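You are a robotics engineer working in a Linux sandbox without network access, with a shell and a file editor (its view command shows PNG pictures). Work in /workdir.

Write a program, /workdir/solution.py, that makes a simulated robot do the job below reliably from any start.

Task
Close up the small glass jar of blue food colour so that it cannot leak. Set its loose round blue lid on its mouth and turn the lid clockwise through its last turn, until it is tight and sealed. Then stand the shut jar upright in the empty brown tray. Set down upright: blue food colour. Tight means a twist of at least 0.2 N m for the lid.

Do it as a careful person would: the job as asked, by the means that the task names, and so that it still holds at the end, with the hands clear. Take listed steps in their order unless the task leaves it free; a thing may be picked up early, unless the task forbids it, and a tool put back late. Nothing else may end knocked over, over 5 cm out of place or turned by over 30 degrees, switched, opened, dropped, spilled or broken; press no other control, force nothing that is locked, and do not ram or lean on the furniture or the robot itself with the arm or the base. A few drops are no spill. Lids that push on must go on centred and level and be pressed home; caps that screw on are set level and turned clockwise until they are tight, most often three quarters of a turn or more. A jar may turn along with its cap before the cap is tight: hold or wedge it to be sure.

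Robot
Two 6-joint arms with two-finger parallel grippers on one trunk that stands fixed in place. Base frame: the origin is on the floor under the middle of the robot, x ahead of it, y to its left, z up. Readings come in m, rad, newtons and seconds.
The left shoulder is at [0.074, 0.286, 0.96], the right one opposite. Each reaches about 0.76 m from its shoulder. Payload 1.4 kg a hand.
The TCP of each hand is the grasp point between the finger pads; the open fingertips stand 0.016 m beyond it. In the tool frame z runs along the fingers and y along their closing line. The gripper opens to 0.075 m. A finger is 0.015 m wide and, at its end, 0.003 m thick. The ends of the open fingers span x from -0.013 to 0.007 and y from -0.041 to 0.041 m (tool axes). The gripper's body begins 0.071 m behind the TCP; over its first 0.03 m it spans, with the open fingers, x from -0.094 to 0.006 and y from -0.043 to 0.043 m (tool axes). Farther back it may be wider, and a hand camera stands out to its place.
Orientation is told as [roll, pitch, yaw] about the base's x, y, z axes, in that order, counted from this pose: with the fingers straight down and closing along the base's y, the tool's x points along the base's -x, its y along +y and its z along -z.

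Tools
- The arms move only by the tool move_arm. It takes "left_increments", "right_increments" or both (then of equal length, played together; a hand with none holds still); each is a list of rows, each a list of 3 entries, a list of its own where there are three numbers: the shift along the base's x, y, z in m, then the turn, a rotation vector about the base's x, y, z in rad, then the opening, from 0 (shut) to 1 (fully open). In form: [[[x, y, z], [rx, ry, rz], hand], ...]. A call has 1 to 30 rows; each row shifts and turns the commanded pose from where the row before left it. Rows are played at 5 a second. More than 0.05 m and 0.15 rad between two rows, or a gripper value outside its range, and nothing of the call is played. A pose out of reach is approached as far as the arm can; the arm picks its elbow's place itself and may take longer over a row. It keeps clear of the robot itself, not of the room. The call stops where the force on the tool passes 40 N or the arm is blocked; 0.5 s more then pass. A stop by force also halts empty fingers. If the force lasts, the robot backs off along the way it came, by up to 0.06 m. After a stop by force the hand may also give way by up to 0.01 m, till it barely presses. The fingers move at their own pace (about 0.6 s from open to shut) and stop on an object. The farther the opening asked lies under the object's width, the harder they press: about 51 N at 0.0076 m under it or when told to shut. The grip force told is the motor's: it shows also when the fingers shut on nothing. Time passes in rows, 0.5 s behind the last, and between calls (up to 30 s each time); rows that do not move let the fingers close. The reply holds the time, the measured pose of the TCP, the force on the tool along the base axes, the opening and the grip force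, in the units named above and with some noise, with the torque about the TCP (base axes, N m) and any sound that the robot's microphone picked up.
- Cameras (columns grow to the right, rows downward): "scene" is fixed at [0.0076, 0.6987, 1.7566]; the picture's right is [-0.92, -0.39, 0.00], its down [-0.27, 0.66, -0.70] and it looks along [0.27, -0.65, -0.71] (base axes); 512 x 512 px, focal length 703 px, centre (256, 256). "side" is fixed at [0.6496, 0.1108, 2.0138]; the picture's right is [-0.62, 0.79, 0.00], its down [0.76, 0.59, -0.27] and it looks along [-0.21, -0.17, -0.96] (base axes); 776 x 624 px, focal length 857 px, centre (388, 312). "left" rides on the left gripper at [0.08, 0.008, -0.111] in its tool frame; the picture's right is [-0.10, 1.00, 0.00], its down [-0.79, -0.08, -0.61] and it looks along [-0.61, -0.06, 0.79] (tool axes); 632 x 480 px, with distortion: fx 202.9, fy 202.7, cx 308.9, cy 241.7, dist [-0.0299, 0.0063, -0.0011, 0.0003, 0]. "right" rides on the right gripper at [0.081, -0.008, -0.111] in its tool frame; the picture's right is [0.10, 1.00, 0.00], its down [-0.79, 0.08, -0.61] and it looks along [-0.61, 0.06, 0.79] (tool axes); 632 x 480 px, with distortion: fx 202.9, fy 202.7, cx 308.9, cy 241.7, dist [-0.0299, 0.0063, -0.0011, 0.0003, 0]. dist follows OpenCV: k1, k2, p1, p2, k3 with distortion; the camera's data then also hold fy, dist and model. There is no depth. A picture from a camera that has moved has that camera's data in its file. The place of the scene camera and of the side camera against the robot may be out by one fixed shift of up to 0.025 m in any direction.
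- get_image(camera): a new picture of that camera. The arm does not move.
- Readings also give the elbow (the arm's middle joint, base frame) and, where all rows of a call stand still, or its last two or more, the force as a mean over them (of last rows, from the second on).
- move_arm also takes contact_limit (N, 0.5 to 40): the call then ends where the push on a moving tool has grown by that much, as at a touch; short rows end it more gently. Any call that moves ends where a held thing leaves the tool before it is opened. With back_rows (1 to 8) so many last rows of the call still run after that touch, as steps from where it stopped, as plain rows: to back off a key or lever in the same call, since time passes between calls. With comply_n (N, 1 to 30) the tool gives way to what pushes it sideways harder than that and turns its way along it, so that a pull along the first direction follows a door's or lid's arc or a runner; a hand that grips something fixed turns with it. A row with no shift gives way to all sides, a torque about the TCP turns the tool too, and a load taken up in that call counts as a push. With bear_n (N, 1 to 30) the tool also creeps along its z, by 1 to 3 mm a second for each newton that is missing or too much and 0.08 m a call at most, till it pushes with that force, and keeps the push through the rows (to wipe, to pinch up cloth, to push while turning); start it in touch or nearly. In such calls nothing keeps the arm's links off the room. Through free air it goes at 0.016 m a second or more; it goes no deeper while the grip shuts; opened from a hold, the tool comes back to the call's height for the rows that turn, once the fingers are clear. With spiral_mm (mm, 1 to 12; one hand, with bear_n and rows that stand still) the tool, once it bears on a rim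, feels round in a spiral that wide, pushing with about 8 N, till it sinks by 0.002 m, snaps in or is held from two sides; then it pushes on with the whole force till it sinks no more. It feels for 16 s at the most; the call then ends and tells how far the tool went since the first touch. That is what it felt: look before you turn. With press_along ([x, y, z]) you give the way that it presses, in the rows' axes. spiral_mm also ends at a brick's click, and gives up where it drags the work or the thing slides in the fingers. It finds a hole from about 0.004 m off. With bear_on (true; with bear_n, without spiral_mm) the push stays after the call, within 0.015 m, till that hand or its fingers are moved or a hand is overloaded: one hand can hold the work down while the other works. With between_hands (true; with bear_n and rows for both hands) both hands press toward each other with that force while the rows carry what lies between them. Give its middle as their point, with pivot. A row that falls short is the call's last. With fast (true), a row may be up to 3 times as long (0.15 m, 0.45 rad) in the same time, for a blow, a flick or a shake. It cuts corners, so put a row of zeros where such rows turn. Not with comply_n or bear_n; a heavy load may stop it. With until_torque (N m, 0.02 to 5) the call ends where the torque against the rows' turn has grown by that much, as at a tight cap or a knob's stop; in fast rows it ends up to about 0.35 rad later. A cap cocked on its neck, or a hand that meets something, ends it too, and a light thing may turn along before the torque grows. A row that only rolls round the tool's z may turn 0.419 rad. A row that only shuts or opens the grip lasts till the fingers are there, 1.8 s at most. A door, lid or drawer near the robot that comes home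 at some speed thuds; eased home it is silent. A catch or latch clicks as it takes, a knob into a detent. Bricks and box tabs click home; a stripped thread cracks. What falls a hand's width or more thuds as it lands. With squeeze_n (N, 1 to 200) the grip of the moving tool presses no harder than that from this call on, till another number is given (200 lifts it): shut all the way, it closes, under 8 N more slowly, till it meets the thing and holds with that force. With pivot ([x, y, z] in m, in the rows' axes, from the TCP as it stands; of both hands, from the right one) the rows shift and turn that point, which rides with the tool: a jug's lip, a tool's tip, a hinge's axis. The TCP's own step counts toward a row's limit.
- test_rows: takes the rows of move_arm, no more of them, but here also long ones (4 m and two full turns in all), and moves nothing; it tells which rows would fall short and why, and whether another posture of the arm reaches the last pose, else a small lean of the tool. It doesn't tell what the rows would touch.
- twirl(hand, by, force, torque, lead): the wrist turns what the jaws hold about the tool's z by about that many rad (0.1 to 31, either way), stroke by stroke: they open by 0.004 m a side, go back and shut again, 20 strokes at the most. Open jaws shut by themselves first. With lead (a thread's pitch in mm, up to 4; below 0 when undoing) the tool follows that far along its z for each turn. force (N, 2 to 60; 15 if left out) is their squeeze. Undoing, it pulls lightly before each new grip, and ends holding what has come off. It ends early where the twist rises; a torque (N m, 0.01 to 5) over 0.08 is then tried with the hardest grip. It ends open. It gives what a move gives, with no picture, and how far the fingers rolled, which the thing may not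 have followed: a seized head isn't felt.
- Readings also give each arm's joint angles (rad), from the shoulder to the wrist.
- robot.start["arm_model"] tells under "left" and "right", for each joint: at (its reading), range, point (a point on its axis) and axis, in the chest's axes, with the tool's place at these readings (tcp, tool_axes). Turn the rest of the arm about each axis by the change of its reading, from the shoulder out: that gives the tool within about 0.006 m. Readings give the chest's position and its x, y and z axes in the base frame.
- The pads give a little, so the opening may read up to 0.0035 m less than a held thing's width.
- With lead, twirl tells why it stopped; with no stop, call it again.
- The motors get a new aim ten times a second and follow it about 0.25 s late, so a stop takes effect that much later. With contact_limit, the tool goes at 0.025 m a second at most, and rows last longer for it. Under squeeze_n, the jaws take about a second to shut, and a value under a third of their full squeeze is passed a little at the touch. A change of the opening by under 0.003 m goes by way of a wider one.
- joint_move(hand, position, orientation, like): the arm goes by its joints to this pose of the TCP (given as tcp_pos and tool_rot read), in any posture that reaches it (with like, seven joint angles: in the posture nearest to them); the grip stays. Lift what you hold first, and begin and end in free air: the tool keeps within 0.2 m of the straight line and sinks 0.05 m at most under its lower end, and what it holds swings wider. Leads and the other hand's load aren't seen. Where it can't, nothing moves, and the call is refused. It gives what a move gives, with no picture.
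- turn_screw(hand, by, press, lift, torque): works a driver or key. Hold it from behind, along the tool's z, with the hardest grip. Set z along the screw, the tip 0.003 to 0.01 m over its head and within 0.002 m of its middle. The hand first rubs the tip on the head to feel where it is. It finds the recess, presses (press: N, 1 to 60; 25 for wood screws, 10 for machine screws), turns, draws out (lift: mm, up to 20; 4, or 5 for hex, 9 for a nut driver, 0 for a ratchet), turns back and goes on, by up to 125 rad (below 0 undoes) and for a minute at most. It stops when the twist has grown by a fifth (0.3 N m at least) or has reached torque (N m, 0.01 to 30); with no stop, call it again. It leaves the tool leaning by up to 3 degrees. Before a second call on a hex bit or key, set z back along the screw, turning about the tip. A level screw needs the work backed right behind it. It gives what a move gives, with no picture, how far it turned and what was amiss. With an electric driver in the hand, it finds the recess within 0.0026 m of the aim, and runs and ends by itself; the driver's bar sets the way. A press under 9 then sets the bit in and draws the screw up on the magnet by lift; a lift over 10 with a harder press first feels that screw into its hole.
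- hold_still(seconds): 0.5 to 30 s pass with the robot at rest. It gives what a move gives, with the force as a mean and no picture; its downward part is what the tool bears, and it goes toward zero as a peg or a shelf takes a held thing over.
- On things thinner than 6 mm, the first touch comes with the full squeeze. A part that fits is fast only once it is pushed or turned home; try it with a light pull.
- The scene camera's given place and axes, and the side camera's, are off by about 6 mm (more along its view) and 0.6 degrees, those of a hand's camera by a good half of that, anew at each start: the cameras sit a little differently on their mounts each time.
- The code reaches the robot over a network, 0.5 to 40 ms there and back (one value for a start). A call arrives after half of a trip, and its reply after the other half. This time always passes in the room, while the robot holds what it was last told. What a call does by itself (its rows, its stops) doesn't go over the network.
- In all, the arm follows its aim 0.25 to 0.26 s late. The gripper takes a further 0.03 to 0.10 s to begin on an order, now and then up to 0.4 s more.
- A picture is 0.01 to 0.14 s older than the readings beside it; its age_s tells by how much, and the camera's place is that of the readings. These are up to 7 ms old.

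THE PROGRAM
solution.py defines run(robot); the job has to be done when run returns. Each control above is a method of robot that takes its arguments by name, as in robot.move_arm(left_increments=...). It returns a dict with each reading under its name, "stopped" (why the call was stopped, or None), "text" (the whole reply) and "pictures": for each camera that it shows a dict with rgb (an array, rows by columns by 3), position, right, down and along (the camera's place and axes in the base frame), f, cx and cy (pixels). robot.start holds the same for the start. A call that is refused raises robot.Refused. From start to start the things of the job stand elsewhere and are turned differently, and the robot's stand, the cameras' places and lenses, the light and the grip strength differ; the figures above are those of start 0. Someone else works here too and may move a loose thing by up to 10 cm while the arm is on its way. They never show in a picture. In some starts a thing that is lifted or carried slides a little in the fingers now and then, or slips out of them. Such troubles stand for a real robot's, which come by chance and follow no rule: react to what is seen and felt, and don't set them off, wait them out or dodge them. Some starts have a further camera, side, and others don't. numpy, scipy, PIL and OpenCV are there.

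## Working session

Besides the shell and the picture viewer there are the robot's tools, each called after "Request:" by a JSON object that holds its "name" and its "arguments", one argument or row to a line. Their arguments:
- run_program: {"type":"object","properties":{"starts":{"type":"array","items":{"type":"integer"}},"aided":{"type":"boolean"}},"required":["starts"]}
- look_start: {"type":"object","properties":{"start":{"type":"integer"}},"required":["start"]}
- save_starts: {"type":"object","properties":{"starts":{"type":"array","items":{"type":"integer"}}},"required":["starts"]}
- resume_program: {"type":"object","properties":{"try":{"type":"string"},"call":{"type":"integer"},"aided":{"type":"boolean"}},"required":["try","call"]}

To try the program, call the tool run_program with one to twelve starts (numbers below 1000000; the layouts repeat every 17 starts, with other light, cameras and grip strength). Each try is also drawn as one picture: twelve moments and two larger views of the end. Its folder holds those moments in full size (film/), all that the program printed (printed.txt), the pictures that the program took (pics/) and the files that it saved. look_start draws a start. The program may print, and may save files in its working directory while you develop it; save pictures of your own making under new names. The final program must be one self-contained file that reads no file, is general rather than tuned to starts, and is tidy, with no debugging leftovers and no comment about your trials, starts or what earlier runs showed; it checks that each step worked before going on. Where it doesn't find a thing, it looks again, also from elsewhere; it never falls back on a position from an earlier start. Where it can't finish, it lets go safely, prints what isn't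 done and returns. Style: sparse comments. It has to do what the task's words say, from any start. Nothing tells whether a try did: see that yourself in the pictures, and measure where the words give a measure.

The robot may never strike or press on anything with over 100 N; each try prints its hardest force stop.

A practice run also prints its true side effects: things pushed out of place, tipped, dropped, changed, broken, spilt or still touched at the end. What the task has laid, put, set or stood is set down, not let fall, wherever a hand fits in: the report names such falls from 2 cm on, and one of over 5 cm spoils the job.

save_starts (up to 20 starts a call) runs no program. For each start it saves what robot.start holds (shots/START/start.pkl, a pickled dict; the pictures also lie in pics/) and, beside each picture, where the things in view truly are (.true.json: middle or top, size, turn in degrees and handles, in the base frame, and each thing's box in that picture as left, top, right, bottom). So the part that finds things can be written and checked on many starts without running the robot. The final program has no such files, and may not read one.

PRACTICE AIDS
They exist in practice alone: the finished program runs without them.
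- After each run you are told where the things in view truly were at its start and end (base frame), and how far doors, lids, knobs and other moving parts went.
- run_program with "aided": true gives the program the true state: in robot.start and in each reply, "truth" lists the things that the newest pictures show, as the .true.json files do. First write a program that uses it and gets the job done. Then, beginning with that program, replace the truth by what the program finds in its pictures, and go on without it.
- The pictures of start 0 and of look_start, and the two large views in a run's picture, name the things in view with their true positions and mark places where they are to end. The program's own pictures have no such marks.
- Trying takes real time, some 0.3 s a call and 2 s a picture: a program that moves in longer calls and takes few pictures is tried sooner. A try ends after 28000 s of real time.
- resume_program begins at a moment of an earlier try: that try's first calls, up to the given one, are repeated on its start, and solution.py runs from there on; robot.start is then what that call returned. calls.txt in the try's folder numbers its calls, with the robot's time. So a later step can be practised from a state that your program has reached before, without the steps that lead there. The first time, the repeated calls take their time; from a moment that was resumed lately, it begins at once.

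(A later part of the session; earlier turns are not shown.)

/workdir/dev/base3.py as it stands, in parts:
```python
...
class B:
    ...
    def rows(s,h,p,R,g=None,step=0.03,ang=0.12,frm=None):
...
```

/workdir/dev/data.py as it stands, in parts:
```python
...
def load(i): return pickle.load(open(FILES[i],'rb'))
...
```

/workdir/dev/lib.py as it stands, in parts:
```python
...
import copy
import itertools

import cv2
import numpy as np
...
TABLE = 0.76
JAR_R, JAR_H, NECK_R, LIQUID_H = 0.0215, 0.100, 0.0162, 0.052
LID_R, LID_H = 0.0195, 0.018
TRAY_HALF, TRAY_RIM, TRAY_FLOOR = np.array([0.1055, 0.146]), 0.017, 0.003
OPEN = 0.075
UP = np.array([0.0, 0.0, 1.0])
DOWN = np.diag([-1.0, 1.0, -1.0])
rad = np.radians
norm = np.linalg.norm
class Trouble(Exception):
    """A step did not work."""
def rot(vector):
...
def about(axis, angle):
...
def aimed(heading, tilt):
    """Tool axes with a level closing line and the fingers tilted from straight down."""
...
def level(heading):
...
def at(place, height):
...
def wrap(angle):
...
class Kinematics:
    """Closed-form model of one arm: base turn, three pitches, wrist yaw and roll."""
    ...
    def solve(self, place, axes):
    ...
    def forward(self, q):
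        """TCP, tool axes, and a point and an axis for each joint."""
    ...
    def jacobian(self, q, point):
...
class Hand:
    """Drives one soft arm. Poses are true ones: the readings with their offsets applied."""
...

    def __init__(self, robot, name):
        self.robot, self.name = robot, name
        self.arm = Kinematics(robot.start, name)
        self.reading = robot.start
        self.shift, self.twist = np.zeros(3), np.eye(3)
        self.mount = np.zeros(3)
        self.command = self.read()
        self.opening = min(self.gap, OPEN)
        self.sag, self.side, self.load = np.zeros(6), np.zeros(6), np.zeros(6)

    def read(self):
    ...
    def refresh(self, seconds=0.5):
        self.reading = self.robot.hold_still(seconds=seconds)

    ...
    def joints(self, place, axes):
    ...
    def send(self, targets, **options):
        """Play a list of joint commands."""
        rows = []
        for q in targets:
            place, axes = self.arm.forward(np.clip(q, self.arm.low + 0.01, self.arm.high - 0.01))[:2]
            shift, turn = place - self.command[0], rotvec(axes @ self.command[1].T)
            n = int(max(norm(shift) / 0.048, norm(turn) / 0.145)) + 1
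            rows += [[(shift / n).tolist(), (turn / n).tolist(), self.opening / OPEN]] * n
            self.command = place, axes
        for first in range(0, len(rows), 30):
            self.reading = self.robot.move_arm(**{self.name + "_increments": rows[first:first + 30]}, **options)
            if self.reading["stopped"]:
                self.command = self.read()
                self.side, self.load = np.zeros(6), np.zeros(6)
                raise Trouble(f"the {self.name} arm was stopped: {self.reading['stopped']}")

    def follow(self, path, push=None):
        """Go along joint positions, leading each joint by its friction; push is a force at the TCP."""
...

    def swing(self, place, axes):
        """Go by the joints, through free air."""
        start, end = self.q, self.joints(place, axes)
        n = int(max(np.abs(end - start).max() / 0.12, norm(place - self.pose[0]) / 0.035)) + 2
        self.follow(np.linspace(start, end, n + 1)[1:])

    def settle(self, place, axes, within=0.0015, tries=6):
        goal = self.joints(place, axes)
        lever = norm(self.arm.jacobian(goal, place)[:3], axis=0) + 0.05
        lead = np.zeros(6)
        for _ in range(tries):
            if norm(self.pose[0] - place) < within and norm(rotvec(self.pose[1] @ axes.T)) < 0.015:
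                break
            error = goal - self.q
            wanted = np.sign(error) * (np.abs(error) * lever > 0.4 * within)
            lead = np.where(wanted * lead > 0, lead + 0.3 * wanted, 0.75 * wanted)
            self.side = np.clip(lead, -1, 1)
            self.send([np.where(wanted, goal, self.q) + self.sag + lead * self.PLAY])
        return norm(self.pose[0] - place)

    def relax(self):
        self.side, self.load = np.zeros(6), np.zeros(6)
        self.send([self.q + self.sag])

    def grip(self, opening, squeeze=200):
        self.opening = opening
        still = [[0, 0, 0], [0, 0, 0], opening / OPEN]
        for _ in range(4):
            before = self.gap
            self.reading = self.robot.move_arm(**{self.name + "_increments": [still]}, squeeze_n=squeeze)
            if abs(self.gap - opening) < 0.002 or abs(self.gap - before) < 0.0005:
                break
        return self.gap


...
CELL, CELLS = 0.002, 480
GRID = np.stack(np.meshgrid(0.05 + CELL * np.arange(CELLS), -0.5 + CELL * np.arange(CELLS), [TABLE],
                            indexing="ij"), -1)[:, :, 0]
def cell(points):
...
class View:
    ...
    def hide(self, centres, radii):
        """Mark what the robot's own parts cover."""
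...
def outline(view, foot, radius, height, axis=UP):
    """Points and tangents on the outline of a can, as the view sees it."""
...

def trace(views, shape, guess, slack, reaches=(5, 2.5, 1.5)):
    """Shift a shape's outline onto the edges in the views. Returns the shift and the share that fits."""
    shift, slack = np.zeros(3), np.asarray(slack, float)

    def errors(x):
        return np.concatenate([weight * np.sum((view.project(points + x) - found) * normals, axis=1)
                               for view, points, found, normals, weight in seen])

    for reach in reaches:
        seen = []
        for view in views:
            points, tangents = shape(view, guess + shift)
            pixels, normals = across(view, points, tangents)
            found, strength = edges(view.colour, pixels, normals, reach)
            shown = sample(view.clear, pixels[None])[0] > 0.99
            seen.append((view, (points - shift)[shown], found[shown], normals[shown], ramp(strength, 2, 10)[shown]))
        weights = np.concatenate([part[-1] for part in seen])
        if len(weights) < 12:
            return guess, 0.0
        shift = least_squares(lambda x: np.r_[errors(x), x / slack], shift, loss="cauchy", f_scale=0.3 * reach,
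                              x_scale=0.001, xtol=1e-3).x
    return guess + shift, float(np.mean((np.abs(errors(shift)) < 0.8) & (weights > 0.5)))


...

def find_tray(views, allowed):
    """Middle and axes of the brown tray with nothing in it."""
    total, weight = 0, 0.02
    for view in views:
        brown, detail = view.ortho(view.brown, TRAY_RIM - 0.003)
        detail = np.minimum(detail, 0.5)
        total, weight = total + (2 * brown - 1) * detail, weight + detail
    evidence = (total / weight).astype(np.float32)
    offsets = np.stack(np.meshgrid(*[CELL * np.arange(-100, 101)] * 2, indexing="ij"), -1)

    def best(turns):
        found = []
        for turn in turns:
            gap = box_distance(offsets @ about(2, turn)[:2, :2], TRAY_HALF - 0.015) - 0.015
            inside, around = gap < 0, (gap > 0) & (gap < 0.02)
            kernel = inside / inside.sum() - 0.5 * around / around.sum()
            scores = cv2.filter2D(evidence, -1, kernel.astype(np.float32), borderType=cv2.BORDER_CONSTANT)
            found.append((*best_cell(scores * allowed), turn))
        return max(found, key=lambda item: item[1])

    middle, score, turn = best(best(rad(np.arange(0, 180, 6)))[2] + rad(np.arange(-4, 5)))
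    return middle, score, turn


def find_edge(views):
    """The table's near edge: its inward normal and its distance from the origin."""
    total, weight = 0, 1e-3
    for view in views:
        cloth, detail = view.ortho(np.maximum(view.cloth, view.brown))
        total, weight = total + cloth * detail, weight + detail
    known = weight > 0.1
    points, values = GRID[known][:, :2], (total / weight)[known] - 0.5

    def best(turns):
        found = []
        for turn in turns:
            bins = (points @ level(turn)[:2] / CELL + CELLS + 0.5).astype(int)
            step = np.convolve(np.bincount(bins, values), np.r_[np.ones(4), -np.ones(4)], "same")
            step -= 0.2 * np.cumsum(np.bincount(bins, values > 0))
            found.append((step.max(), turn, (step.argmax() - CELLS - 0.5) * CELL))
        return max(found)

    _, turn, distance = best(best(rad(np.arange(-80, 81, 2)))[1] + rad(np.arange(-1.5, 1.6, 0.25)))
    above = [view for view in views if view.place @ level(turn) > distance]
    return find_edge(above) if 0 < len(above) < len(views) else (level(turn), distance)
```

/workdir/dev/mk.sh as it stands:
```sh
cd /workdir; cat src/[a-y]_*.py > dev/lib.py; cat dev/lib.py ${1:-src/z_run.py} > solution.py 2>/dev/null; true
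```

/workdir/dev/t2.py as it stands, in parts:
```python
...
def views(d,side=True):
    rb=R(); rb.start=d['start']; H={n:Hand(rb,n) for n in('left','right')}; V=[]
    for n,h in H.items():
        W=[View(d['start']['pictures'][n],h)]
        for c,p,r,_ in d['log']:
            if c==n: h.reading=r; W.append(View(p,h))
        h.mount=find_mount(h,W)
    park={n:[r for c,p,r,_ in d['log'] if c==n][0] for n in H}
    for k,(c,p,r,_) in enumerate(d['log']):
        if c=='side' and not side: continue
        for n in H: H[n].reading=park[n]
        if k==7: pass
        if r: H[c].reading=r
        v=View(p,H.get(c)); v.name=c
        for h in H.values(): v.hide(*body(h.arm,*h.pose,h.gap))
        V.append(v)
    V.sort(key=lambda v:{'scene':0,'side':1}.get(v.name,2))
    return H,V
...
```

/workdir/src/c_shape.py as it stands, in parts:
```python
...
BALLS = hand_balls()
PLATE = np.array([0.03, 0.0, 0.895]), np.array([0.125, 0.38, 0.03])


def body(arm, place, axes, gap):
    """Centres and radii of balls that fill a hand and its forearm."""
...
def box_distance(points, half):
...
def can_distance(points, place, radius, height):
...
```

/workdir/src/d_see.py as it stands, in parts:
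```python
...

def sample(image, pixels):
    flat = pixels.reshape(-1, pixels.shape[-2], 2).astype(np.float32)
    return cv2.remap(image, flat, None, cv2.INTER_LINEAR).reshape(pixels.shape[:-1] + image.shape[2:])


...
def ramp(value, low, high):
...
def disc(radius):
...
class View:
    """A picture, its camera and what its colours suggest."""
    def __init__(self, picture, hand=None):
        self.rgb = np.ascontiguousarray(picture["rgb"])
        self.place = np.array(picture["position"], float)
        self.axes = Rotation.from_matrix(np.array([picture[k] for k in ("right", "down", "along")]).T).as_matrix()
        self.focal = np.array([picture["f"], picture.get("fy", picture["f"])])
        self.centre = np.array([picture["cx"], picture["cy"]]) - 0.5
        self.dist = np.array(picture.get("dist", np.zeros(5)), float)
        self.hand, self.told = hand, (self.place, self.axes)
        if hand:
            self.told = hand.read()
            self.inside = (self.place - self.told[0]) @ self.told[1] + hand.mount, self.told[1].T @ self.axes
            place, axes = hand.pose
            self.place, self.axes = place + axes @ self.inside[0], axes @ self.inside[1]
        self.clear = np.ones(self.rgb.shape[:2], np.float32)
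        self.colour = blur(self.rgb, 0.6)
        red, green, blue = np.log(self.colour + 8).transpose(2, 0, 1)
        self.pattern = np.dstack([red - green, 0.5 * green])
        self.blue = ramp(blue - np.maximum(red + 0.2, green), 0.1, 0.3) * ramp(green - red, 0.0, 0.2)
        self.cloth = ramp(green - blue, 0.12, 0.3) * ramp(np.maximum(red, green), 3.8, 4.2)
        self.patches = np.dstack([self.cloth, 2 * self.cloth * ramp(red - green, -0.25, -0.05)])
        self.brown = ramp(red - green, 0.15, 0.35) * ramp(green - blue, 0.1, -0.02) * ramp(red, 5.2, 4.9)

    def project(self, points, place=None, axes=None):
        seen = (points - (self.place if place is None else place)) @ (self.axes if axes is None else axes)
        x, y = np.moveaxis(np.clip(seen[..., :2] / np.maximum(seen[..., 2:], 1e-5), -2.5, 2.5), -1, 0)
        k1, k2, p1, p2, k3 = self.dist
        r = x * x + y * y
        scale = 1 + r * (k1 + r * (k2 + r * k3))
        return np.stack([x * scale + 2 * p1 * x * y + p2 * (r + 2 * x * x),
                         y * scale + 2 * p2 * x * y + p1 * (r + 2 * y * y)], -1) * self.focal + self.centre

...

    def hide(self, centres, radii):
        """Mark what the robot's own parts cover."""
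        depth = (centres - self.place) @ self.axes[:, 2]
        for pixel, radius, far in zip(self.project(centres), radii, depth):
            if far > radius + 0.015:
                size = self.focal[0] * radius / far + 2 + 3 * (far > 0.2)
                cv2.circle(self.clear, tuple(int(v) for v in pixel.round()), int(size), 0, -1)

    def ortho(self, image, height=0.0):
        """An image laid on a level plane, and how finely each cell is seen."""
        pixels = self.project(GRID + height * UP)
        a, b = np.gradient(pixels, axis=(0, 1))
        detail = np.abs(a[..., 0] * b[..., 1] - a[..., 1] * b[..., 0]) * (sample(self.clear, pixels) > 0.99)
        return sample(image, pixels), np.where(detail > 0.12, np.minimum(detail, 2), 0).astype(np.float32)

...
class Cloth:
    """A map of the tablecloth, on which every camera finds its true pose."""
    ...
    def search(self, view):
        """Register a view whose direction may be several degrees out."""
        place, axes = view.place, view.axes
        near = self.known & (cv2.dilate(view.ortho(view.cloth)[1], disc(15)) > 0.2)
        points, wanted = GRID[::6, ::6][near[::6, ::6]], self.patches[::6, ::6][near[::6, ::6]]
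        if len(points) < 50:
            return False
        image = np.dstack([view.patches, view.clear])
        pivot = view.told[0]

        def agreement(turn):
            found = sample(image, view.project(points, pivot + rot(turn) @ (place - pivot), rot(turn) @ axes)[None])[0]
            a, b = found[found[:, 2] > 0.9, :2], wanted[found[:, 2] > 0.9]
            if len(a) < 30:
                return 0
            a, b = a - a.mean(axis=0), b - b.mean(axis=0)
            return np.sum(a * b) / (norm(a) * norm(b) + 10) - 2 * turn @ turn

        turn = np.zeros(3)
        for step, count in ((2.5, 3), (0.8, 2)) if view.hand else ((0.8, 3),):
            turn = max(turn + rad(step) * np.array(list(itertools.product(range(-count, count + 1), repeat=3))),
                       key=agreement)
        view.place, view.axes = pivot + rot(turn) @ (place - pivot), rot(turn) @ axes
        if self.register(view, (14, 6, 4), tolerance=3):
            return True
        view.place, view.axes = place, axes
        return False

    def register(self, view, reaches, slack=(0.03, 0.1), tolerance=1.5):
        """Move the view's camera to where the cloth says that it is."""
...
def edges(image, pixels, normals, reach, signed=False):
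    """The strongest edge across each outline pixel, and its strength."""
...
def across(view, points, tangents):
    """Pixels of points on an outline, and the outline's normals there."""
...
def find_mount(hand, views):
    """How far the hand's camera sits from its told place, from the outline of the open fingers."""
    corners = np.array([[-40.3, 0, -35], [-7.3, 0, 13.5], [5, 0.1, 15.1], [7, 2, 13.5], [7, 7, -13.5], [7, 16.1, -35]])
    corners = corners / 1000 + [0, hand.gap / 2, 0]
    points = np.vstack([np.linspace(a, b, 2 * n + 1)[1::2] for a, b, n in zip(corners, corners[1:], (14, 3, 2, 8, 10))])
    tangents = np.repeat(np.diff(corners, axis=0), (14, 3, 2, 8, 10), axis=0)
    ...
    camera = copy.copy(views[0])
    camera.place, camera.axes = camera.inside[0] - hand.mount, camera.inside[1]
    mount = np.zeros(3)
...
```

```bash
cd /workdir; python3 - <<'E'
s=open('src/c_shape.py').read()
s=s.replace('PLATE = np.array([0.03, 0.0, 0.895]), np.array([0.125, 0.38, 0.03])\n','''PLATE_MIDDLE, PLATE_HALF = np.array([0.043, 0.0, 0.823]), np.array([0.123, 0.43, 0.033])
PLATE_BALLS = np.array([[x, y, 0.823] for x in np.linspace(-0.05, 0.135, 6) for y in np.linspace(-0.4, 0.4, 28)])
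''')
open('src/c_shape.py','w').write(s)
s=open('src/a_head.py').read()
s=s.replace('OPEN = 0.075\n','OPEN = 0.075\nPAD = np.array([0.0, 0.0, 0.006])\n').replace('import itertools\n','import itertools\nfrom collections import namedtuple\n')
open('src/a_head.py','w').write(s)
s=open('src/e_find.py').read()
s=s.replace('def best(turns):\n        found = []\n        for turn in turns:\n            bins','def best(turns, width):\n        found = []\n        for turn in turns:\n            bins').replace('np.r_[np.ones(4), -np.ones(4)]','np.repeat([1, -1], width)').replace('best(best(rad(np.arange(-80, 81, 2)))[1] + rad(np.arange(-1.5, 1.6, 0.25)))','best(best(rad(np.arange(-80, 81, 1.5)), 10)[1] + rad(np.arange(-2, 2.1, 0.25)), 4)')
open('src/e_find.py','w').write(s)
s=open('dev/t2.py').read()
s=s.replace("        V.append(v)\n","        v.hide(PLATE_BALLS,np.full(len(PLATE_BALLS),0.037)); V.append(v)\n")
open('dev/t2.py','w').write(s)
E
cat > src/f_plan.py <<'E'
Can = namedtuple("Can", "foot radius height")
Move = namedtuple("Move", "margin take give goal lift")
Capping = namedtuple("Capping", "margin hold turn")
STROKE = rad(64)


class Grasp(namedtuple("Grasp", "hand heading tilt height")):
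    """The pads meet an upright thing's axis at this height above its foot."""

    def pose(self, foot, away=0.0):
        """The hand's pose on the thing, or drawn away from it."""
        axes = aimed(self.heading, self.tilt)
        way = -level(self.heading) + 0.15 * UP if self.tilt > rad(72) else 0.25 * UP - axes[:, 2]
        return foot + self.height * UP - axes @ PAD + away * way, axes


def jar_at(foot):
    return Can(foot, JAR_R, JAR_H + 0.012)


def lid_at(foot):
    return Can(foot, LID_R, LID_H)


LID_GRIPS = [(rad(tilt), 0.0145) for tilt in (30, 36, 24, 42, 16)]
JAR_GRIPS = [(rad(tilt), height) for tilt, height in ((48, 0.05), (40, 0.05), (56, 0.052), (62, 0.057), (67, 0.062),
                                                     (30, 0.052))]


class Planner:
    """Chooses grasps and places. A margin of 1 is ample; below 0 something touches or is out of reach."""

    def __init__(self, hands, edge, bare):
        self.hands, self.edge, self.bare = hands, edge, bare
        self.tray = None
        self.cappings = {}

    def to_tray(self, points):
        middle, turn = self.tray
        return (points - middle) @ about(2, turn)

    def off_tray(self, points):
        return box_distance(self.to_tray(points), np.r_[TRAY_HALF, TRAY_RIM])

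    def inland(self, points):
        return points @ self.edge[0] - self.edge[1]

    def other_body(self, hand):
        other = next(other for other in self.hands if other is not hand)
        return body(other.arm, *other.pose, other.gap)

    def margin(self, hand, pose, gap, cans, other=None):
        room = hand.arm.room(hand.joints(*pose)) / 0.16
        if room < 0:
            return room
        centres, radii = body(hand.arm, *pose, gap)
        tips = 0.02 * (radii < 0.0045)
        table = box_distance(np.c_[self.inland(centres) - 1, centres[:, 2] - TABLE + 1], 1) + tips
        gaps = [table, box_distance(centres - PLATE_MIDDLE, PLATE_HALF) - 0.005]
        gaps += [can_distance(centres, *can) for can in cans]
        if self.tray is not None:
            gaps.append(self.off_tray(centres))
        if other is not None:
            gaps.append((cdist(centres, other[0]) - other[1]).min(axis=1))
        return min(room, (np.min(gaps, axis=0) - radii).min() / 0.016)

    def best_grasp(self, hand, grip, foot, cans, aways=(0, 0.035, 0.07), prefer=None):
        """The best heading for a tilt and height."""
        best, other = (-1, None), self.other_body(hand)
        bearing = hand.arm.bearing(foot)
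        for offset in rad([0, 12, -12, 24, -24, 36, -36, 48, -48, 60, -60, 72, -72]):
            grasp = Grasp(hand, bearing + offset, *grip)
            margin = 1.2 - 0.25 * abs(offset)
            for away in aways:
                if margin > best[0]:
                    margin = min(margin, self.margin(hand, grasp.pose(foot, away), OPEN, cans, other) - 0.1 * abs(offset))
            if margin > best[0]:
                best = margin, grasp
        return best

    def carry(self, take, give, start, goal, lift):
        """Grasps and foot places along a level carry."""
        count = int(max(norm(goal - start) / 0.015, abs(give.heading - take.heading) / 0.08)) + 3
        for t in np.linspace(0, 1, count):
            yield (take._replace(heading=take.heading + t * (give.heading - take.heading)),
                   at(start + t * (goal - start), lift))

    def carry_margin(self, take, give, thing, goal, lift, cans):
        margin, other = 9, self.other_body(take.hand)
        for grasp, foot in self.carry(take, give, thing.foot, goal, lift):
            gaps = [box_distance(foot + thing.height / 2 * UP - PLATE_MIDDLE, PLATE_HALF + [0, 0, 0.1]) - thing.radius]
            gaps += [max(norm((foot - can.foot)[:2]) - can.radius - thing.radius, foot[2] - can.foot[2] - can.height)
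                     for can in cans]
            gaps.append(max(self.off_tray(at(foot, 0)) - thing.radius, foot[2] - TABLE - TRAY_RIM))
            margin = min(margin, min(gaps) / 0.012, self.margin(take.hand, grasp.pose(foot), 2 * thing.radius, cans, other))
        return margin

    def move(self, thing, grips, goals, cans, lifts=(0.012, 0.03), worth=lambda goal: 1):
        """The best way to bring a thing to one of the goals, which come in order of preference."""
        takes = [self.best_grasp(hand, grip, thing.foot, cans) for grip in grips for hand in self.hands]
        takes = sorted((item for item in takes if item[0] > 0), key=lambda item: -min(item[0], 0.9))
        best = Move(0, None, None, None, None)
        for rank, goal in enumerate(goals if takes else []):
            limit = min(takes[0][0], 0.9) - 0.01 * rank
            if limit > best.margin:
                limit = min(limit, worth(goal) - 0.01 * rank)
            for margin, take in takes:
                if min(margin, limit) <= best.margin + 0.03:
                    break
                given, give = self.best_grasp(take.hand, take[2:], goal, cans)
                for lift in lifts:
                    total = min(margin, given, limit) - 4 * (lift - lifts[0])
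                    if total > best.margin:
                        total = min(total, self.carry_margin(take, give, thing, goal, lift, cans))
                    if total > best.margin:
                        best = Move(total, take, give, goal, lift)
        return best

    def seating(self, jar, lid):
        """The best way to bring the lid over the jar's mouth."""
        best = Move(0, None, None, None, None)
        mouth = jar + JAR_H * UP
        for rank, (grip, hand) in enumerate(itertools.product(LID_GRIPS, self.hands)):
            given, give = self.best_grasp(hand, grip, mouth, [], (0, 0.06))
            if min(given, 1 - 0.03 * rank) > best.margin:
                taken, take = self.best_grasp(hand, grip, lid, [jar_at(jar)])
                margin = min(given, taken, 1 - 0.03 * rank)
                if margin > best.margin:
                    best = Move(margin, take, give, mouth, JAR_H + 0.02)
        return best

    def capping(self, jar):
        """A low, flat hold on the jar, and the middle of the other hand's strokes on the lid."""
        best = Capping(0, None, None)
        lid = jar + (JAR_H - 0.012) * UP
        for holder, turner in (self.hands, self.hands[::-1]):
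            holds = [Grasp(holder, holder.arm.bearing(jar) + rad(offset), rad(tilt), 0.027)
                     for tilt in (84, 79, 74) for offset in range(-48, 49, 12)]
            holds = [(min(self.margin(holder, hold.pose(jar, away), OPEN, []) for away in (0, 0.05)), hold) for hold in holds]
            for held, hold in sorted(holds, key=lambda item: -min(item[0], 1))[:4]:
                if min(held, 1) <= best.margin:
                    break
                other = body(holder.arm, *hold.pose(jar), 2 * JAR_R)
                for tilt, offset in itertools.product((36, 44, 28, 52, 60), (0, -10, 10, -20, 20)):
                    turn = Grasp(turner, turner.arm.bearing(jar) + rad(offset), rad(tilt), 0.012)
                    margin = min(held, 1)
                    for part in (0.5, -0.5, 0):
                        if margin > best.margin:
                            pose = turn._replace(heading=turn.heading + part * STROKE).pose(lid)
                            margin = min(margin, self.margin(turner, pose, 0.056, [], other))
                    if margin > best.margin:
                        best = Capping(margin, hold, turn)
        return best

    def is_free(self, place, radius, cans):
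        i, j = cell(place).round().astype(int)
        size = int(radius / CELL) + 2
        return (size <= min(i, j) and max(i, j) < CELLS - size and self.inland(place) > radius + 0.03
                and self.bare[i - size:i + size, j - size:j + size].mean() > 0.8 and self.off_tray(place) > radius + 0.02
                and all(norm((place - can.foot)[:2]) > can.radius + radius + 0.03 for can in cans))

    def places(self, depths, radius, cans, near):
        """Free places at these distances from the edge, the nearest first."""
        normal, distance = self.edge
        places = [at(normal * (distance + depth) + np.cross(normal, UP) * along, 0)
                  for depth in depths for along in np.arange(-0.8, 0.8, 0.025)]
        places = [place for place in places if self.is_free(place, radius, cans)
                  and all(norm((place - hand.arm.base)[:2]) < 0.78 for hand in self.hands)]
        return sorted(places, key=lambda place: norm(place - near))

    def in_tray(self):
        """Places well inside the tray, the middle first."""
        middle, turn = self.tray
        inside = np.array([[x, y, TRAY_FLOOR] for x in np.linspace(-0.05, 0.05, 5) for y in np.linspace(-0.09, 0.09, 7)])
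        return list(middle + inside[np.argsort(norm(inside[:, :2] / TRAY_HALF, axis=1))] @ about(2, turn).T)


E
cat > dev/t6.py <<'E'
from data import *
from lib import *
import time
def G(g): return None if g is None else '%s%+.0f/%.0f'%(g.hand.name[0],np.degrees(g.heading-0),np.degrees(g.tilt))
def M(m): return '%.2f'%m.margin+(' %s %s %s %.0f'%(G(m.take),G(m.give),m.goal[:2].round(2),m.lift*1e3) if m.take else '')
for i in map(int,sys.argv[1:]):
    H,C,T=pickle.load(open(f'/tmp/c1_{i}.pkl','rb')); t=time.time(); d=load(i)
    for n in H: H[n].reading=[r for c,p,r,_ in d['log'] if c==n][0]
    jar,lid=at(T['jar']['centre'],0),at(T['lid']['centre'],0); n=level(rad(45.))
    bare=C.bare.copy(); bare[norm(GRID-jar,axis=-1)<0.06]=1; bare[norm(GRID-lid,axis=-1)<0.04]=1
    P=Planner([H['right'],H['left']],(n,lid@n-0.112),bare); P.tray=at(T['tray']['centre'],0),rad(T['tray']['yaw'])
    s=P.seating(jar,lid); spots=P.places((0.06,0.08),JAR_R,[],jar); caps=[P.capping(p) for p in spots]
    out=[i,'seat',M(s),'%.1fs'%(time.time()-t)]
    good=[p for p,c in zip(spots,caps) if c.margin>0.3]
    if s.margin>0.4: m=P.move(jar_at(jar),JAR_GRIPS,good,[],worth=lambda g:P.capping(g).margin)
    else:
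        m=P.move(jar_at(jar),JAR_GRIPS,[g for g in good if P.is_free(g,JAR_R,[lid_at(lid)])],[lid_at(lid)],worth=lambda g:min(P.capping(g).margin,P.seating(g,lid).margin))
    out+=['| move',M(m)]
    g=m.goal if m.take else (good[0] if good else None)
    if g is not None:
        c=P.capping(g); out+=['| cap %.2f'%c.margin,G(c.hold),G(c.turn),len(good),'| tray',M(P.move(jar_at(g),JAR_GRIPS,P.in_tray(),[],(0.03,)))]
    print(*out,'%.1fs'%(time.time()-t))
E
sh dev/mk.sh; cd dev; export OMP_NUM_THREADS=1; python3 t6.py 0 1 2 4 5 6 7 8 9 > /tmp/a & python3 t6.py 10 11 12 18 19 20 21 22; wait; cat /tmp/a
```

```text
10 seat 0.94 r+18/36 r+21/36 [ 0.63 -0.08] 120 1.7s | move 0.88 r+21/48 r+14/48 [ 0.52 -0.18] 12 | cap 0.96 l+2/84 r+14/28 20 | tray 0.90 r+14/48 r+61/48 [0.3  0.14] 30 2.1s
11 seat 0.94 r+20/36 r+32/36 [0.57 0.01] 120 1.6s | move 0.85 r+32/48 r+27/48 [ 0.49 -0.08] 12 | cap 0.98 l+6/84 r+17/28 16 | tray 0.90 r+27/48 r+56/48 [0.37 0.15] 30 2.3s
12 seat 1.00 r+18/30 r+35/30 [ 0.45 -0.03] 120 2.0s | move 0.86 r+35/48 r+32/48 [ 0.42 -0.08] 12 | cap 0.92 r+80/84 l-57/36 25 | tray 0.85 r+56/56 r+144/56 [0.22 0.2 ] 30 2.7s
18 seat 0.94 r+18/36 r+28/36 [ 0.52 -0.05] 120 2.1s | move 0.90 r+28/48 r+29/48 [ 0.52 -0.04] 12 | cap 0.98 l+11/84 r+19/28 19 | tray 0.90 r+29/48 r+57/48 [0.38 0.2 ] 30 2.5s
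19 seat 0.94 r+12/36 r+26/36 [ 0.55 -0.06] 120 2.0s | move 0.86 r+26/48 r+25/48 [ 0.5 -0.1] 12 | cap 0.99 l+6/84 r+15/28 21 | tray 0.90 r+25/48 r+63/48 [0.3  0.17] 30 2.6s
20 seat 0.76 r+1/16 r+8/16 [ 0.51 -0.23] 120 1.5s | move 0.89 r+8/48 r+14/48 [ 0.52 -0.19] 12 | cap 0.96 l+2/84 r+14/28 16 | tray 0.90 r+14/48 r+57/48 [0.36 0.16] 30 1.8s
21 seat 1.00 r+18/30 r+39/30 [0.51 0.06] 120 1.8s | move 0.80 r+39/48 r+35/48 [ 0.4  -0.06] 12 | cap 0.86 r+83/84 l-57/36 22 | tray 0.90 r+35/48 r+131/48 [0.23 0.18] 30 2.7s
22 seat 0.00 0.9s | move 0.60 r+12/62 r+17/62 [ 0.56 -0.15] 30 | cap 0.73 l+6/84 r+17/36 7 | tray 0.90 r+17/48 r+43/48 [0.45 0.06] 30 1.7s
0 seat 0.67 r+13/16 r+17/16 [ 0.51 -0.16] 120 1.7s | move 0.90 r+17/48 r+17/48 [ 0.5  -0.17] 12 | cap 0.95 l+2/84 r+7/28 17 | tray 0.90 r+17/48 r+75/48 [0.27 0.13] 30 1.9s
1 seat 0.00 1.7s | move 0.87 l-22/62 l+26/62 [ 0.52 -0.01] 12 | cap 0.96 r+68/84 l-44/28 16 | tray 0.90 r+32/48 r+50/48 [0.43 0.15] 30 2.4s
2 seat 1.00 r+9/30 r+17/30 [ 0.46 -0.18] 120 1.6s | move 0.90 r+17/48 r+19/48 [ 0.49 -0.15] 12 | cap 0.95 l+1/84 r+9/28 18 | tray 0.90 r+19/48 r+64/48 [0.29 0.17] 30 1.8s
4 seat 0.94 r+22/36 r+42/36 [0.46 0.07] 120 2.3s | move 0.87 r+42/48 r+40/48 [0.45 0.03] 12 | cap 0.97 r+88/84 l-55/36 21 | tray 0.90 r+40/48 r+63/48 [0.34 0.24] 30 2.8s
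5 seat 0.21 r+54/42 r+25/42 [ 0.59 -0.05] 120 1.8s | move 0.83 r+25/48 r+29/48 [ 0.52 -0.04] 12 | cap 0.98 l+11/84 r+19/28 16 | tray 0.90 r+29/48 r+51/48 [0.42 0.14] 30 3.0s
6 seat 0.94 r+54/36 r+23/36 [ 0.58 -0.08] 120 1.1s | move 0.87 r+23/48 r+17/48 [ 0.5  -0.17] 12 | cap 0.96 l+2/84 r+7/28 10 | tray 0.90 r+17/48 r+51/48 [0.39 0.11] 30 1.6s
7 seat 0.22 r-15/24 r+15/24 [ 0.55 -0.16] 120 1.3s | move 0.87 r+15/48 r+17/48 [ 0.5  -0.17] 12 | cap 0.95 l+2/84 r+7/28 12 | tray 0.90 r+17/48 r+58/48 [0.32 0.11] 30 1.8s
8 seat 0.57 r+18/42 r+39/42 [0.56 0.11] 120 1.9s | move 0.89 r+39/48 r+35/48 [0.5  0.01] 12 | cap 0.95 r+71/84 l-34/28 17 | tray 0.90 r+35/48 r+60/48 [0.34 0.19] 30 2.2s
9 seat 0.94 r+12/36 r+25/36 [ 0.53 -0.08] 120 2.0s | move 0.87 r+25/48 r+25/48 [ 0.5 -0.1] 12 | cap 0.99 l+6/84 r+15/28 21 | tray 0.90 r+25/48 r+64/48 [0.29 0.16] 30 2.5s
```

```bash
cd /workdir; python3 - <<'E'
s=open('src/b_arm.py').read()
s=s.replace('''    def __init__(self, robot, name):
        self.robot, self.name = robot, name
        self.arm = Kinematics(robot.start, name)
        self.reading = robot.start
''','''    def __init__(self, robot, name, reading):
        self.robot, self.name, self.reading = robot, name, reading
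        self.arm = Kinematics(robot.start, name)
''').replace('self.reading = self.robot.hold_still(seconds=seconds)','self.reading.update(self.robot.hold_still(seconds=seconds))')
s=s.replace('''self.reading = self.robot.move_arm(**{self.name + "_increments": rows[first:first + 30]}, **options)''','''self.reading.update(self.robot.move_arm(**{self.name + "_increments": rows[first:first + 30]}, **options))''')
s=s.replace('''self.reading = self.robot.move_arm(**{self.name + "_increments": [still]}, squeeze_n=squeeze)''','''self.reading.update(self.robot.move_arm(**{self.name + "_increments": [still]}, squeeze_n=squeeze))''')
old=s[s.index('    def swing'):s.index('    def settle')]
s=s.replace(old,'''    def route(self, poses):
        """Joint positions that lead through the poses."""
        path = [self.q]
        for pose in poses:
            end = self.joints(*pose)
            far = norm(self.arm.forward(end)[0] - self.arm.forward(path[-1])[0])
            path += list(np.linspace(path[-1], end, int(max(np.abs(end - path[-1]).max() / 0.1, far / 0.028)) + 3)[1:])
        return path[1:]

    def pose_at(self, q):
        place, axes = self.arm.forward(q)[:2]
        return place + self.shift, axes @ self.twist

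''')
s=s.replace('''    def relax(self):''','''    def aim(self, place, within=0.0004):
        """Trim the wrist until the shoulder alone would lower the TCP onto the place; returns that turn."""
        lead = np.zeros(2)
        for _ in range(14):
            q = self.q
            rates = self.arm.jacobian(q, self.read()[0])[:3, [1, 3, 4]]
            turns = np.linalg.solve(rates, place - self.pose[0])
            miss = turns[1:] * norm(rates[:2, 1:], axis=0)
            if norm(miss) < within:
                break
            wanted = np.sign(miss) * (np.abs(miss) > 0.6 * within)
            lead = np.where(wanted * lead > 0, lead + 0.2 * wanted, 0.6 * wanted)
            q[3:5] += np.abs(wanted) * turns[1:] + lead * self.PLAY[3:5]
            self.send([q + self.sag])
        self.side = np.zeros(6)
        return turns[0]

    def relax(self):''')
open('src/b_arm.py','w').write(s)

s=open('src/d_see.py').read()
s=s.replace('''        self.clear = np.ones(self.rgb.shape[:2], np.float32)
''','''        self.open_depth = np.full(self.rgb.shape[:2], 9, np.float32)
''')
old=s[s.index('    def hide'):s.index('    def ortho')]
s=s.replace(old,'''    def depth(self, points):
        return (points - self.place) @ self.axes[:, 2]

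    def hide(self, centres, radii):
        """Mark what these balls cover."""
        depths, pixels = self.depth(centres), self.project(centres)
        cover = np.full_like(self.open_depth, 9)
        for k in np.argsort(-depths):
            if depths[k] > radii[k] + 0.015:
                size = self.focal[0] * radii[k] / depths[k] + 2 + 2 * (depths[k] > 0.3)
                cv2.circle(cover, tuple(int(v) for v in pixels[k].round()), int(size), float(depths[k]), -1)
        self.open_depth = np.minimum(self.open_depth, cover)

    def shows(self, points, pixels):
        return sample(self.open_depth, pixels, cv2.INTER_NEAREST) > np.maximum(self.depth(points), 0.03)

''')
s=s.replace('''        pixels = self.project(GRID + height * UP)
''','''        points = GRID + height * UP
        pixels = self.project(points)
''').replace('(sample(self.clear, pixels) > 0.99)','self.shows(points, pixels)')
s=s.replace('def sample(image, pixels):','def sample(image, pixels, how=cv2.INTER_LINEAR):').replace('None, cv2.INTER_LINEAR).reshape','None, how).reshape')
s=s.replace('np.dstack([view.patches, view.clear])','np.dstack([view.patches, view.open_depth > 8])')
open('src/d_see.py','w').write(s)

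s=open('src/e_find.py').read()
old=s[s.index('def trace'):s.index('def find_tray')]
s=s.replace(old,'''def trace(views, shape, foot, slack, axis=UP, reaches=(5, 2.5, 1.5)):
    """Move a shape's outline onto the edges in the views; slack is the leeway in x, y, z and lean."""
    x, slack = np.zeros(5), np.r_[slack, slack[-1]] + 1e-6

    def errors(x):
        turn = rot([x[3], x[4], 0])
        return np.concatenate([weight * np.sum((view.project(foot + x[:3] + points @ turn.T) - found) * normals, axis=1)
                               for view, points, found, normals, weight in seen])

    for reach in reaches:
        seen, turn = [], rot([x[3], x[4], 0])
        for view in views:
            points, tangents = shape(view, foot + x[:3], turn @ axis)
            pixels, normals = across(view, points, tangents)
            found, strength = edges(view.colour, pixels, normals, reach)
            shown = view.shows(points, pixels)
            seen.append((view, (points - foot - x[:3])[shown] @ turn, found[shown], normals[shown],
                         ramp(strength, 2, 10)[shown]))
        weights = np.concatenate([part[-1] for part in seen])
        if len(weights) < 12:
            return Trace(foot, axis, 0.0)
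        x = least_squares(lambda x: np.r_[np.tanh(errors(x) / (0.5 * reach)) * 0.5 * reach, x / slack], x,
                          x_scale=np.minimum(slack, [0.001, 0.001, 0.001, 0.05, 0.05]), xtol=1e-3).x
    fit = np.mean((np.abs(errors(x)) < 0.8) & (weights > 0.5))
    return Trace(foot + x[:3], rot([x[3], x[4], 0]) @ axis, fit)


def jar_outline(view, foot, axis):
    points, tangents = outline(view, foot + 0.002 * axis, JAR_R, LIQUID_H - 0.002, axis)
    return points[:-14], tangents[:-14]


def lid_outline(view, foot, axis):
    return outline(view, foot, LID_R, LID_H, axis)


def vote(views, tests, radius):
    """For each cell: how well discs above it have the given looks, summed over the views that see them."""
    kernel = disc(int(radius / CELL)).astype(np.float32)
    kernel /= kernel.sum()
    total, weight = 0, 0
    for view in views:
        score, known = 1, 1
        for look, height in tests:
            image, detail = view.ortho(look(view), height)
            share = cv2.filter2D((detail > 0).astype(np.float32), -1, kernel)
            score = np.minimum(score, cv2.filter2D(image * (detail > 0), -1, kernel) / (share + 1e-3))
            known = np.minimum(known, ramp(share, 0.4, 0.9))
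        total, weight = total + score * known, weight + known
    return total, weight


def jar_votes(views):
    return vote(views, [(lambda view: view.blue, LIQUID_H), (lambda view: 1 - view.cloth, 0.008),
                        (lambda view: 1 - view.cloth, 0.03)], 0.017)


def lid_votes(views):
    return vote(views, [(lambda view: view.blue, height) for height in (0.003, LID_H)], 0.018)


def behind_jar(views, jar):
    """The views, with what the jar covers marked as hidden."""
    views = [copy.copy(view) for view in views]
    for view in views:
        centres = jar + np.outer(np.linspace(0.008, 0.06, 7), UP)
        toward = (view.place - centres) / norm(view.place - centres, axis=1, keepdims=True)
        view.hide(centres + JAR_R * toward, np.full(7, JAR_R - 0.002))
    return views


def best_cell(scores):
    return GRID[np.unravel_index(scores.argmax(), scores.shape)].copy(), scores.max()


''')
s='Trace = namedtuple("Trace", "foot axis fit")\n\n\n'+s
open('src/e_find.py','w').write(s)
s=open('src/f_plan.py').read()
s=s.replace("gaps.append((cdist(centres, other[0]) - other[1]).min(axis=1))","gaps.append(0.6 * ((cdist(centres, other[0]) - other[1]).min(axis=1) - radii) + radii)")
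s=s.replace('''    def is_free''','''    def route(self, hand, pose, cans):
        """A clear path to the pose: straight by the joints, or raised at either end."""
        def raised(place, axes, rise):
            for back in np.arange(0, 0.2, 0.02):
                lifted = place + rise * UP - back * level(hand.arm.bearing(place)), axes
                if hand.arm.room(hand.joints(*lifted)) > 0.08:
                    break
            return [lifted] if rise else []

        other, best = self.other_body(hand), (-9, None)
        ends = min(self.margin(hand, end, hand.gap, cans, other) for end in (hand.pose, pose))
        for first, last in sorted(itertools.product((0, 0.05, 0.1, 0.17), repeat=2), key=sum):
            path = hand.route(raised(*hand.pose, first) + raised(*pose, last) + [pose])
            margin = min(self.margin(hand, hand.pose_at(q), hand.gap, cans, other) for q in path)
            if margin > best[0] + 0.05:
                best = margin, path
            if margin > min(1.3, ends - 0.1):
                break
        if best[0] < min(0, ends - 0.1):
            raise Trouble(f"the {hand.name} arm has no clear way")
        return best[1]

    def lookout(self, hand, target, heading, cans):
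        """A high pose from which the hand's camera sees the target."""
        other = self.other_body(hand)
        for back, offset in itertools.product(np.arange(0.02, 0.3, 0.02), (1, 0.5, 0)):
            way = hand.arm.bearing(target) + offset * wrap(heading - hand.arm.bearing(target))
            for tilt in (rad(25), rad(35), rad(12)):
                pose = at(target - back * level(way), 0.165), aimed(way, tilt)
                if self.margin(hand, pose, OPEN, cans, other) > 0.9:
                    return pose
        raise Trouble(f"the {hand.name} hand has no place to look from")

    def side_view(self, hand, mouth, heading, cans):
        """A pose from which the hand's camera sees the jar's mouth across the other hand's heading."""
        other, best = self.other_body(hand), (-9, None)
        for offset, back, tilt in itertools.product(range(-48, 49, 12), (0.07, 0.1, 0.14, 0.19, 0.25), (28, 40, 15)):
            way = hand.arm.bearing(mouth) + rad(offset)
            worth = abs(np.sin(way - heading)) - 3 * back - 0.002 * (abs(offset) + abs(tilt - 28))
            pose = mouth - back * level(way) + 0.035 * UP, aimed(way, rad(tilt))
            if worth > best[0] and self.margin(hand, pose, OPEN, cans, other) > 1:
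                best = worth, pose
        return best[1]

    def is_free''')
open('src/f_plan.py','w').write(s)
E
cat > src/g_job.py <<'E'
class Job:
    def __init__(self, robot):
        self.robot = robot
        reading = dict(robot.start)
        self.hands = [Hand(robot, "right", reading), Hand(robot, "left", reading)]
        self.fixed = {}
        self.cloth = self.planner = None
        self.jar = self.lid = None
        self.stage = "loose"

    def other(self, hand):
        return self.hands[hand is self.hands[0]]

    def cans(self):
        cans = [] if self.jar is None else [jar_at(self.jar)]
        return cans + ([] if self.lid is None else [lid_at(self.lid)])

    # Seeing

    def masked(self, view):
        for hand in self.hands:
            view.hide(*body(hand.arm, *hand.pose, hand.gap))
        view.hide(PLATE_BALLS, np.full(len(PLATE_BALLS), 0.037))
        return view

    def picture(self, camera):
        return self.robot.get_image(camera=camera)["pictures"][camera]

    def look(self, hand, register=True):
        """A picture from the hand, which also corrects where the hand is thought to be."""
        hand.refresh()
        view = self.masked(View(self.picture(hand.name), hand))
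        if register and (self.cloth.register(view, (8, 4), (0.0015, 0.006)) or self.cloth.search(view)):
            self.adopt(view)
        return view

    @staticmethod
    def adopt(view):
        offsets = view.offsets(view.place, view.axes)
        view.hand.shift, view.hand.twist = offsets[:3], rot(offsets[3:])

    def overview(self):
        views = []
        for camera, pose in self.fixed.items():
            view = View(self.picture(camera))
            if pose:
                view.place, view.axes = pose
            self.masked(view)
            if pose or self.cloth.search(view):
                self.fixed[camera] = view.place, view.axes
                views.append(view)
        return views

    def park_pose(self, hand):
        side = np.sign(hand.arm.base[1])
        return np.array([0.33, 0.33 * side, 1.0]), aimed(rad(-35 * side), rad(8))

    def survey(self):
        """Map the cloth and calibrate all cameras on it."""
        start = self.robot.start["pictures"]
        fixed = {name: [self.masked(View(start[name]))] for name in start if name not in ("left", "right")}
        shots = {hand: [self.masked(View(start[hand.name], hand))] for hand in self.hands}
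        for hand in self.hands:
            hand.follow(hand.route([self.park_pose(hand)]))
        for name in fixed:
            fixed[name].append(self.masked(View(self.picture(name))))
        for hand in self.hands:
            side = np.sign(hand.arm.base[1])
            shots[hand].append(self.look(hand, register=False))
            for x, y, z, heading, tilt in ((0.43, 0.15, 1.0, -28, 18), (0.52, 0.025, 0.97, -47, 31)):
                hand.follow(hand.route([(np.array([x, y * side, z]), aimed(rad(heading * side), rad(tilt)))]))
                shots[hand].append(self.look(hand, register=False))
            hand.follow(hand.route([self.park_pose(hand)]))
            hand.mount = find_mount(hand, shots[hand])
            for view in shots[hand]:
                view.remount(hand.mount)
        fixed = {name: max(views[::-1], key=View.coverage) for name, views in fixed.items()}
        self.cloth = Cloth(list(fixed.values()) + [view for views in shots.values() for view in views[1:]])
        self.fixed = {name: (view.place, view.axes) if view in self.cloth.views else None for name, view in fixed.items()}
        for view in self.cloth.views:
            if view.hand:
                self.adopt(view)
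        self.planner = Planner(self.hands, find_edge(self.cloth.views), self.cloth.bare)
        return self.cloth.views

    def identify(self, views):
        """Find the things anew in these views. Says whether all were found."""
        allowed = (self.planner.inland(GRID) > 0) & np.any([norm((GRID - hand.arm.base)[..., :2], axis=-1) < 0.85
                                                            for hand in self.hands], axis=0)

        def find(votes, views, shape):
            guess, score = best_cell(votes[0] / (votes[1] + 0.6) * allowed)
            found = trace(views, shape, guess, [0.01, 0.01, 0, 0])
            return found.foot if score > 0.35 and found.fit > 0.55 else None

        self.jar = find(jar_votes(views), views, jar_outline)
        middle, score, turn = find_tray(views, allowed)
        self.planner.tray = (middle, turn) if score > 0.55 else None
        self.lid = None
        if self.jar is None:
            return False
        if self.stage == "loose":
            views = behind_jar(views, self.jar)
            allowed &= norm(GRID - self.jar, axis=-1) > JAR_R + LID_R - 0.005
            self.lid = find(lid_votes(views), views, lid_outline)
        return self.planner.tray is not None and (self.lid is not None or self.stage != "loose")

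    # Moving

    def travel(self, hand, pose, cans=None):
        hand.follow(self.planner.route(hand, pose, self.cans() if cans is None else cans))

    def park(self, hand):
        if norm(hand.pose[0] - self.park_pose(hand)[0]) > 0.03:
            self.travel(hand, self.park_pose(hand))

    def confirm(self, views, name):
        """Check that the jar or the lid is where it was, and refine its place."""
        foot = getattr(self, name)
        if name == "lid":
            views = behind_jar(views, self.jar)
        total, weight = (jar_votes if name == "jar" else lid_votes)(views)
        i, j = cell(foot).round().astype(int)
        near = np.s_[max(i - 3, 0):i + 4, max(j - 3, 0):j + 4]
        if weight[i, j] < 0.5:
            return
        found = trace(views, jar_outline if name == "jar" else lid_outline, foot, [0.002, 0.002, 0, 0])
        if (total[near] / (weight[near] + 0.01)).max() < 0.4 or found.fit < 0.45:
            raise Trouble(f"the {name} is not where it was")
        setattr(self, name, found.foot)

    def check(self, hand, wide=True):
        views = [self.look(hand)] + (self.overview() if wide else [])
        self.confirm(views, "jar")
        if self.lid is not None:
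            self.confirm(views, "lid")

    def take(self, grasp, name, squeeze):
        hand = grasp.hand
        width = 2 * (JAR_R if name == "jar" else LID_R)
        self.park(self.other(hand))
        hand.grip(OPEN)
        self.travel(hand, self.planner.lookout(hand, getattr(self, name), grasp.heading, self.cans()))
        self.check(hand)
        self.travel(hand, grasp.pose(getattr(self, name), 0.06))
        self.check(hand, wide=False)
        pose = grasp.pose(getattr(self, name))
        hand.line(*grasp.pose(getattr(self, name), 0.012), speed=0.08)
        hand.line(*pose, speed=0.03)
        hand.settle(*pose)
        hand.relax()
        if abs(hand.grip(0, squeeze) - width + 0.0015) > 0.004:
            raise Trouble(f"the {hand.name} hand missed the {name}")

    def release(self, grasp, foot):
        hand = grasp.hand
        hand.relax()
        hand.grip(hand.gap + 0.008, 15)
        hand.grip(OPEN)
        hand.line(*grasp.pose(foot, 0.07), speed=0.08)

    def shift_thing(self, move, name):
        """Carry the jar or the lid low over the table to its goal."""
        hand = move.take.hand
        self.take(move.take, name, 30)
        start = getattr(self, name)
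        hand.line(*move.take.pose(at(start, move.lift)), speed=0.04)
        hand.follow([hand.joints(*grasp.pose(foot))
                     for grasp, foot in self.planner.carry(move.take, move.give, start, move.goal, move.lift)])
        hand.line(*move.give.pose(move.goal + 0.004 * UP), speed=0.04)
        hand.line(*move.give.pose(move.goal - 0.001 * UP), speed=0.015, push=-1.5 * UP)
        setattr(self, name, move.goal)
        self.release(move.give, move.goal)

    def sight_lid(self, hand, views, held):
        """The held lid and the jar's mouth, measured in the same pictures."""
        place, axes = hand.pose
        lid = trace(views, lid_outline, place + axes @ held[0], [0.004, 0.004, 0.004, 0.1], axes @ held[1])
        jar = trace(views, jar_outline, self.jar, [0.003, 0.003, 0, 0])
        return lid, jar

    def seat(self, move):
        """Set the lid on the jar's mouth so that it slips over the neck."""
        hand, watcher = move.take.hand, self.other(move.take.hand)
        self.take(move.take, "lid", 40)
        place, axes = hand.pose
        held = (self.lid - place) @ axes, UP @ axes
        hand.line(*move.take.pose(self.lid, 0.04), speed=0.08)
        self.lid = None
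        self.travel(hand, move.give.pose(self.jar + (JAR_H + 0.04) * UP), [Can(self.jar, JAR_R + 0.015, JAR_H + 0.022)])
        self.check(hand)
        self.travel(watcher, self.planner.side_view(watcher, self.jar + JAR_H * UP, move.give.heading, self.cans()))
        axes = aimed(move.give.heading, move.give.tilt)
        for attempt in range(8):
            goal = self.jar + JAR_H * UP - axes @ held[0]
            hand.line(goal + 0.008 * UP, axes, speed=0.04)
            hand.settle(goal + 0.007 * UP, axes, 0.002, 4)
            hand.relax()
            views = [self.look(hand), self.look(watcher)]
            lid, jar = self.sight_lid(hand, views, held)
            self.jar = jar.foot
            place, now = hand.pose
            held = (lid.foot - place) @ now, lid.axis @ now
            mouth = self.jar + JAR_H * UP
            self.note('hover', lid=lid, jar=jar, views=views)
            turn = hand.aim(mouth - now @ held[0])
            q = hand.q + hand.sag
            q[1] += turn + 0.7 * hand.PLAY[1]
            for _ in range(5):
                hand.send([q])
                place, now = hand.pose
                depth = place + now @ held[0] - mouth
                self.note('probe', depth=depth * 1e3)
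                q[1] += rad(0.35)
                if depth[2] < -0.004:
                    break
            if depth[2] < -0.004:
                views = [self.look(hand), self.look(watcher)]
                lid, jar = self.sight_lid(hand, views, held)
                self.note('in', lid=lid, jar=jar, views=views)
                self.release(move.give, mouth - 0.005 * UP)
                self.stage = "seated"
                return
        raise Trouble("the lid does not slip over the neck")

    def note(self, *args, **more):
        pass


E
python3 - <<'E'
s=open('/workdir/src/d_see.py').read()
s=s.replace('''    def project(self''','''    def remount(self, mount):
        self.inside = self.inside[0] + mount, self.inside[1]
        self.place = self.place + self.told[1] @ mount

    def project(self''',1)
s=s.replace('camera.inside[0] - hand.mount, camera.inside[1]','camera.inside')
open('/workdir/src/d_see.py','w').write(s)
E
cat > dev/spy.py <<'E'
import pickle,time,traceback
np.set_printoptions(suppress=True,precision=1,linewidth=200)
class Spy:
    def __init__(s,r): s.r=r; s.start=r.start; s.Refused=r.Refused; s.T={}; s.t=0; s.see(r.start); s.last=r.start
    def see(s,x):
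        for t in x.get('truth',[]): s.T[{'blue food colour jar':'jar','spare tray':'tray'}.get(t['name'],t['name'])]=t
        s.t=x.get('time_s',s.t)
    def __getattr__(s,n):
        def f(**k):
            x=getattr(s.r,n)(**k); s.see(x)
            for line in x['text'].split('\n'):
                if any(w in line.lower() for w in('sound','heard','thud','click','crack')): print('   SOUND',line[:150])
            return x
        return f
    def tell(s):
        return ' '.join('%s %s y%d t%d'%(n[0].upper(),(np.array(s.T[n]['centre'])*1e3).round().astype(int),s.T[n]['yaw'],s.T[n]['tilt']) for n in('jar','lid') if n in s.T)
def fmt(v):
    if isinstance(v,Trace): return '%s ax%s f%.2f'%(v.foot*1e3,np.degrees(v.axis[:2]),v.fit)
    if isinstance(v,Grasp): return '%s%+.0f/%.0f'%(v.hand.name[0],np.degrees(v.heading),np.degrees(v.tilt))
    if isinstance(v,(Move,Capping)): return '('+' '.join(fmt(x) for x in v)+')'
    if isinstance(v,float): return '%.2f'%v
    if isinstance(v,np.ndarray) and np.abs(v).max()<1 and np.abs(v).max()>0.7: return str((v*1e3).round())
    return str(v)
LOG=[]
def slim(v):
    w=copy.copy(v); w.hand=v.hand and v.hand.name
    for k in('colour','pattern','blue','cloth','brown','patches'): delattr(w,k)
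    w.open_depth=w.open_depth.astype('f2'); return w
def note(self,tag,views=None,**k):
    print('%.0f'%self.robot.t,tag,*['%s=%s'%(a,fmt(b)) for a,b in k.items()],'|',self.robot.tell(),flush=True)
    if views: LOG.append((tag,[slim(v) for v in views],{a:tuple(b) if isinstance(b,Trace) else None for a,b in k.items()},dict(self.robot.T))); pickle.dump([(t,[vars(v) for v in V],k,T) for t,V,k,T in LOG],open('log.pkl','wb'))
Job.note=note
E
cat > dev/r1.py <<'E'
def run(robot):
    j=Job(Spy(robot)); V=j.survey(); ok=j.identify(V); j.note('found',ok=ok,jar=j.jar,lid=j.lid)
    m=j.planner.seating(j.jar,j.lid); j.note('plan',m=m)
    j.seat(m); j.park(m.take.hand); j.note('end')
E
cat > dev/mk.sh <<'E'
cd /workdir; cat src/[a-y]_*.py > dev/lib.py
if [ -n "$1" ]; then cat dev/lib.py dev/spy.py $1 > solution.py; fi
E
sh dev/mk.sh dev/r1.py; python3 -c "import solution"
```

```text
(no output)
```

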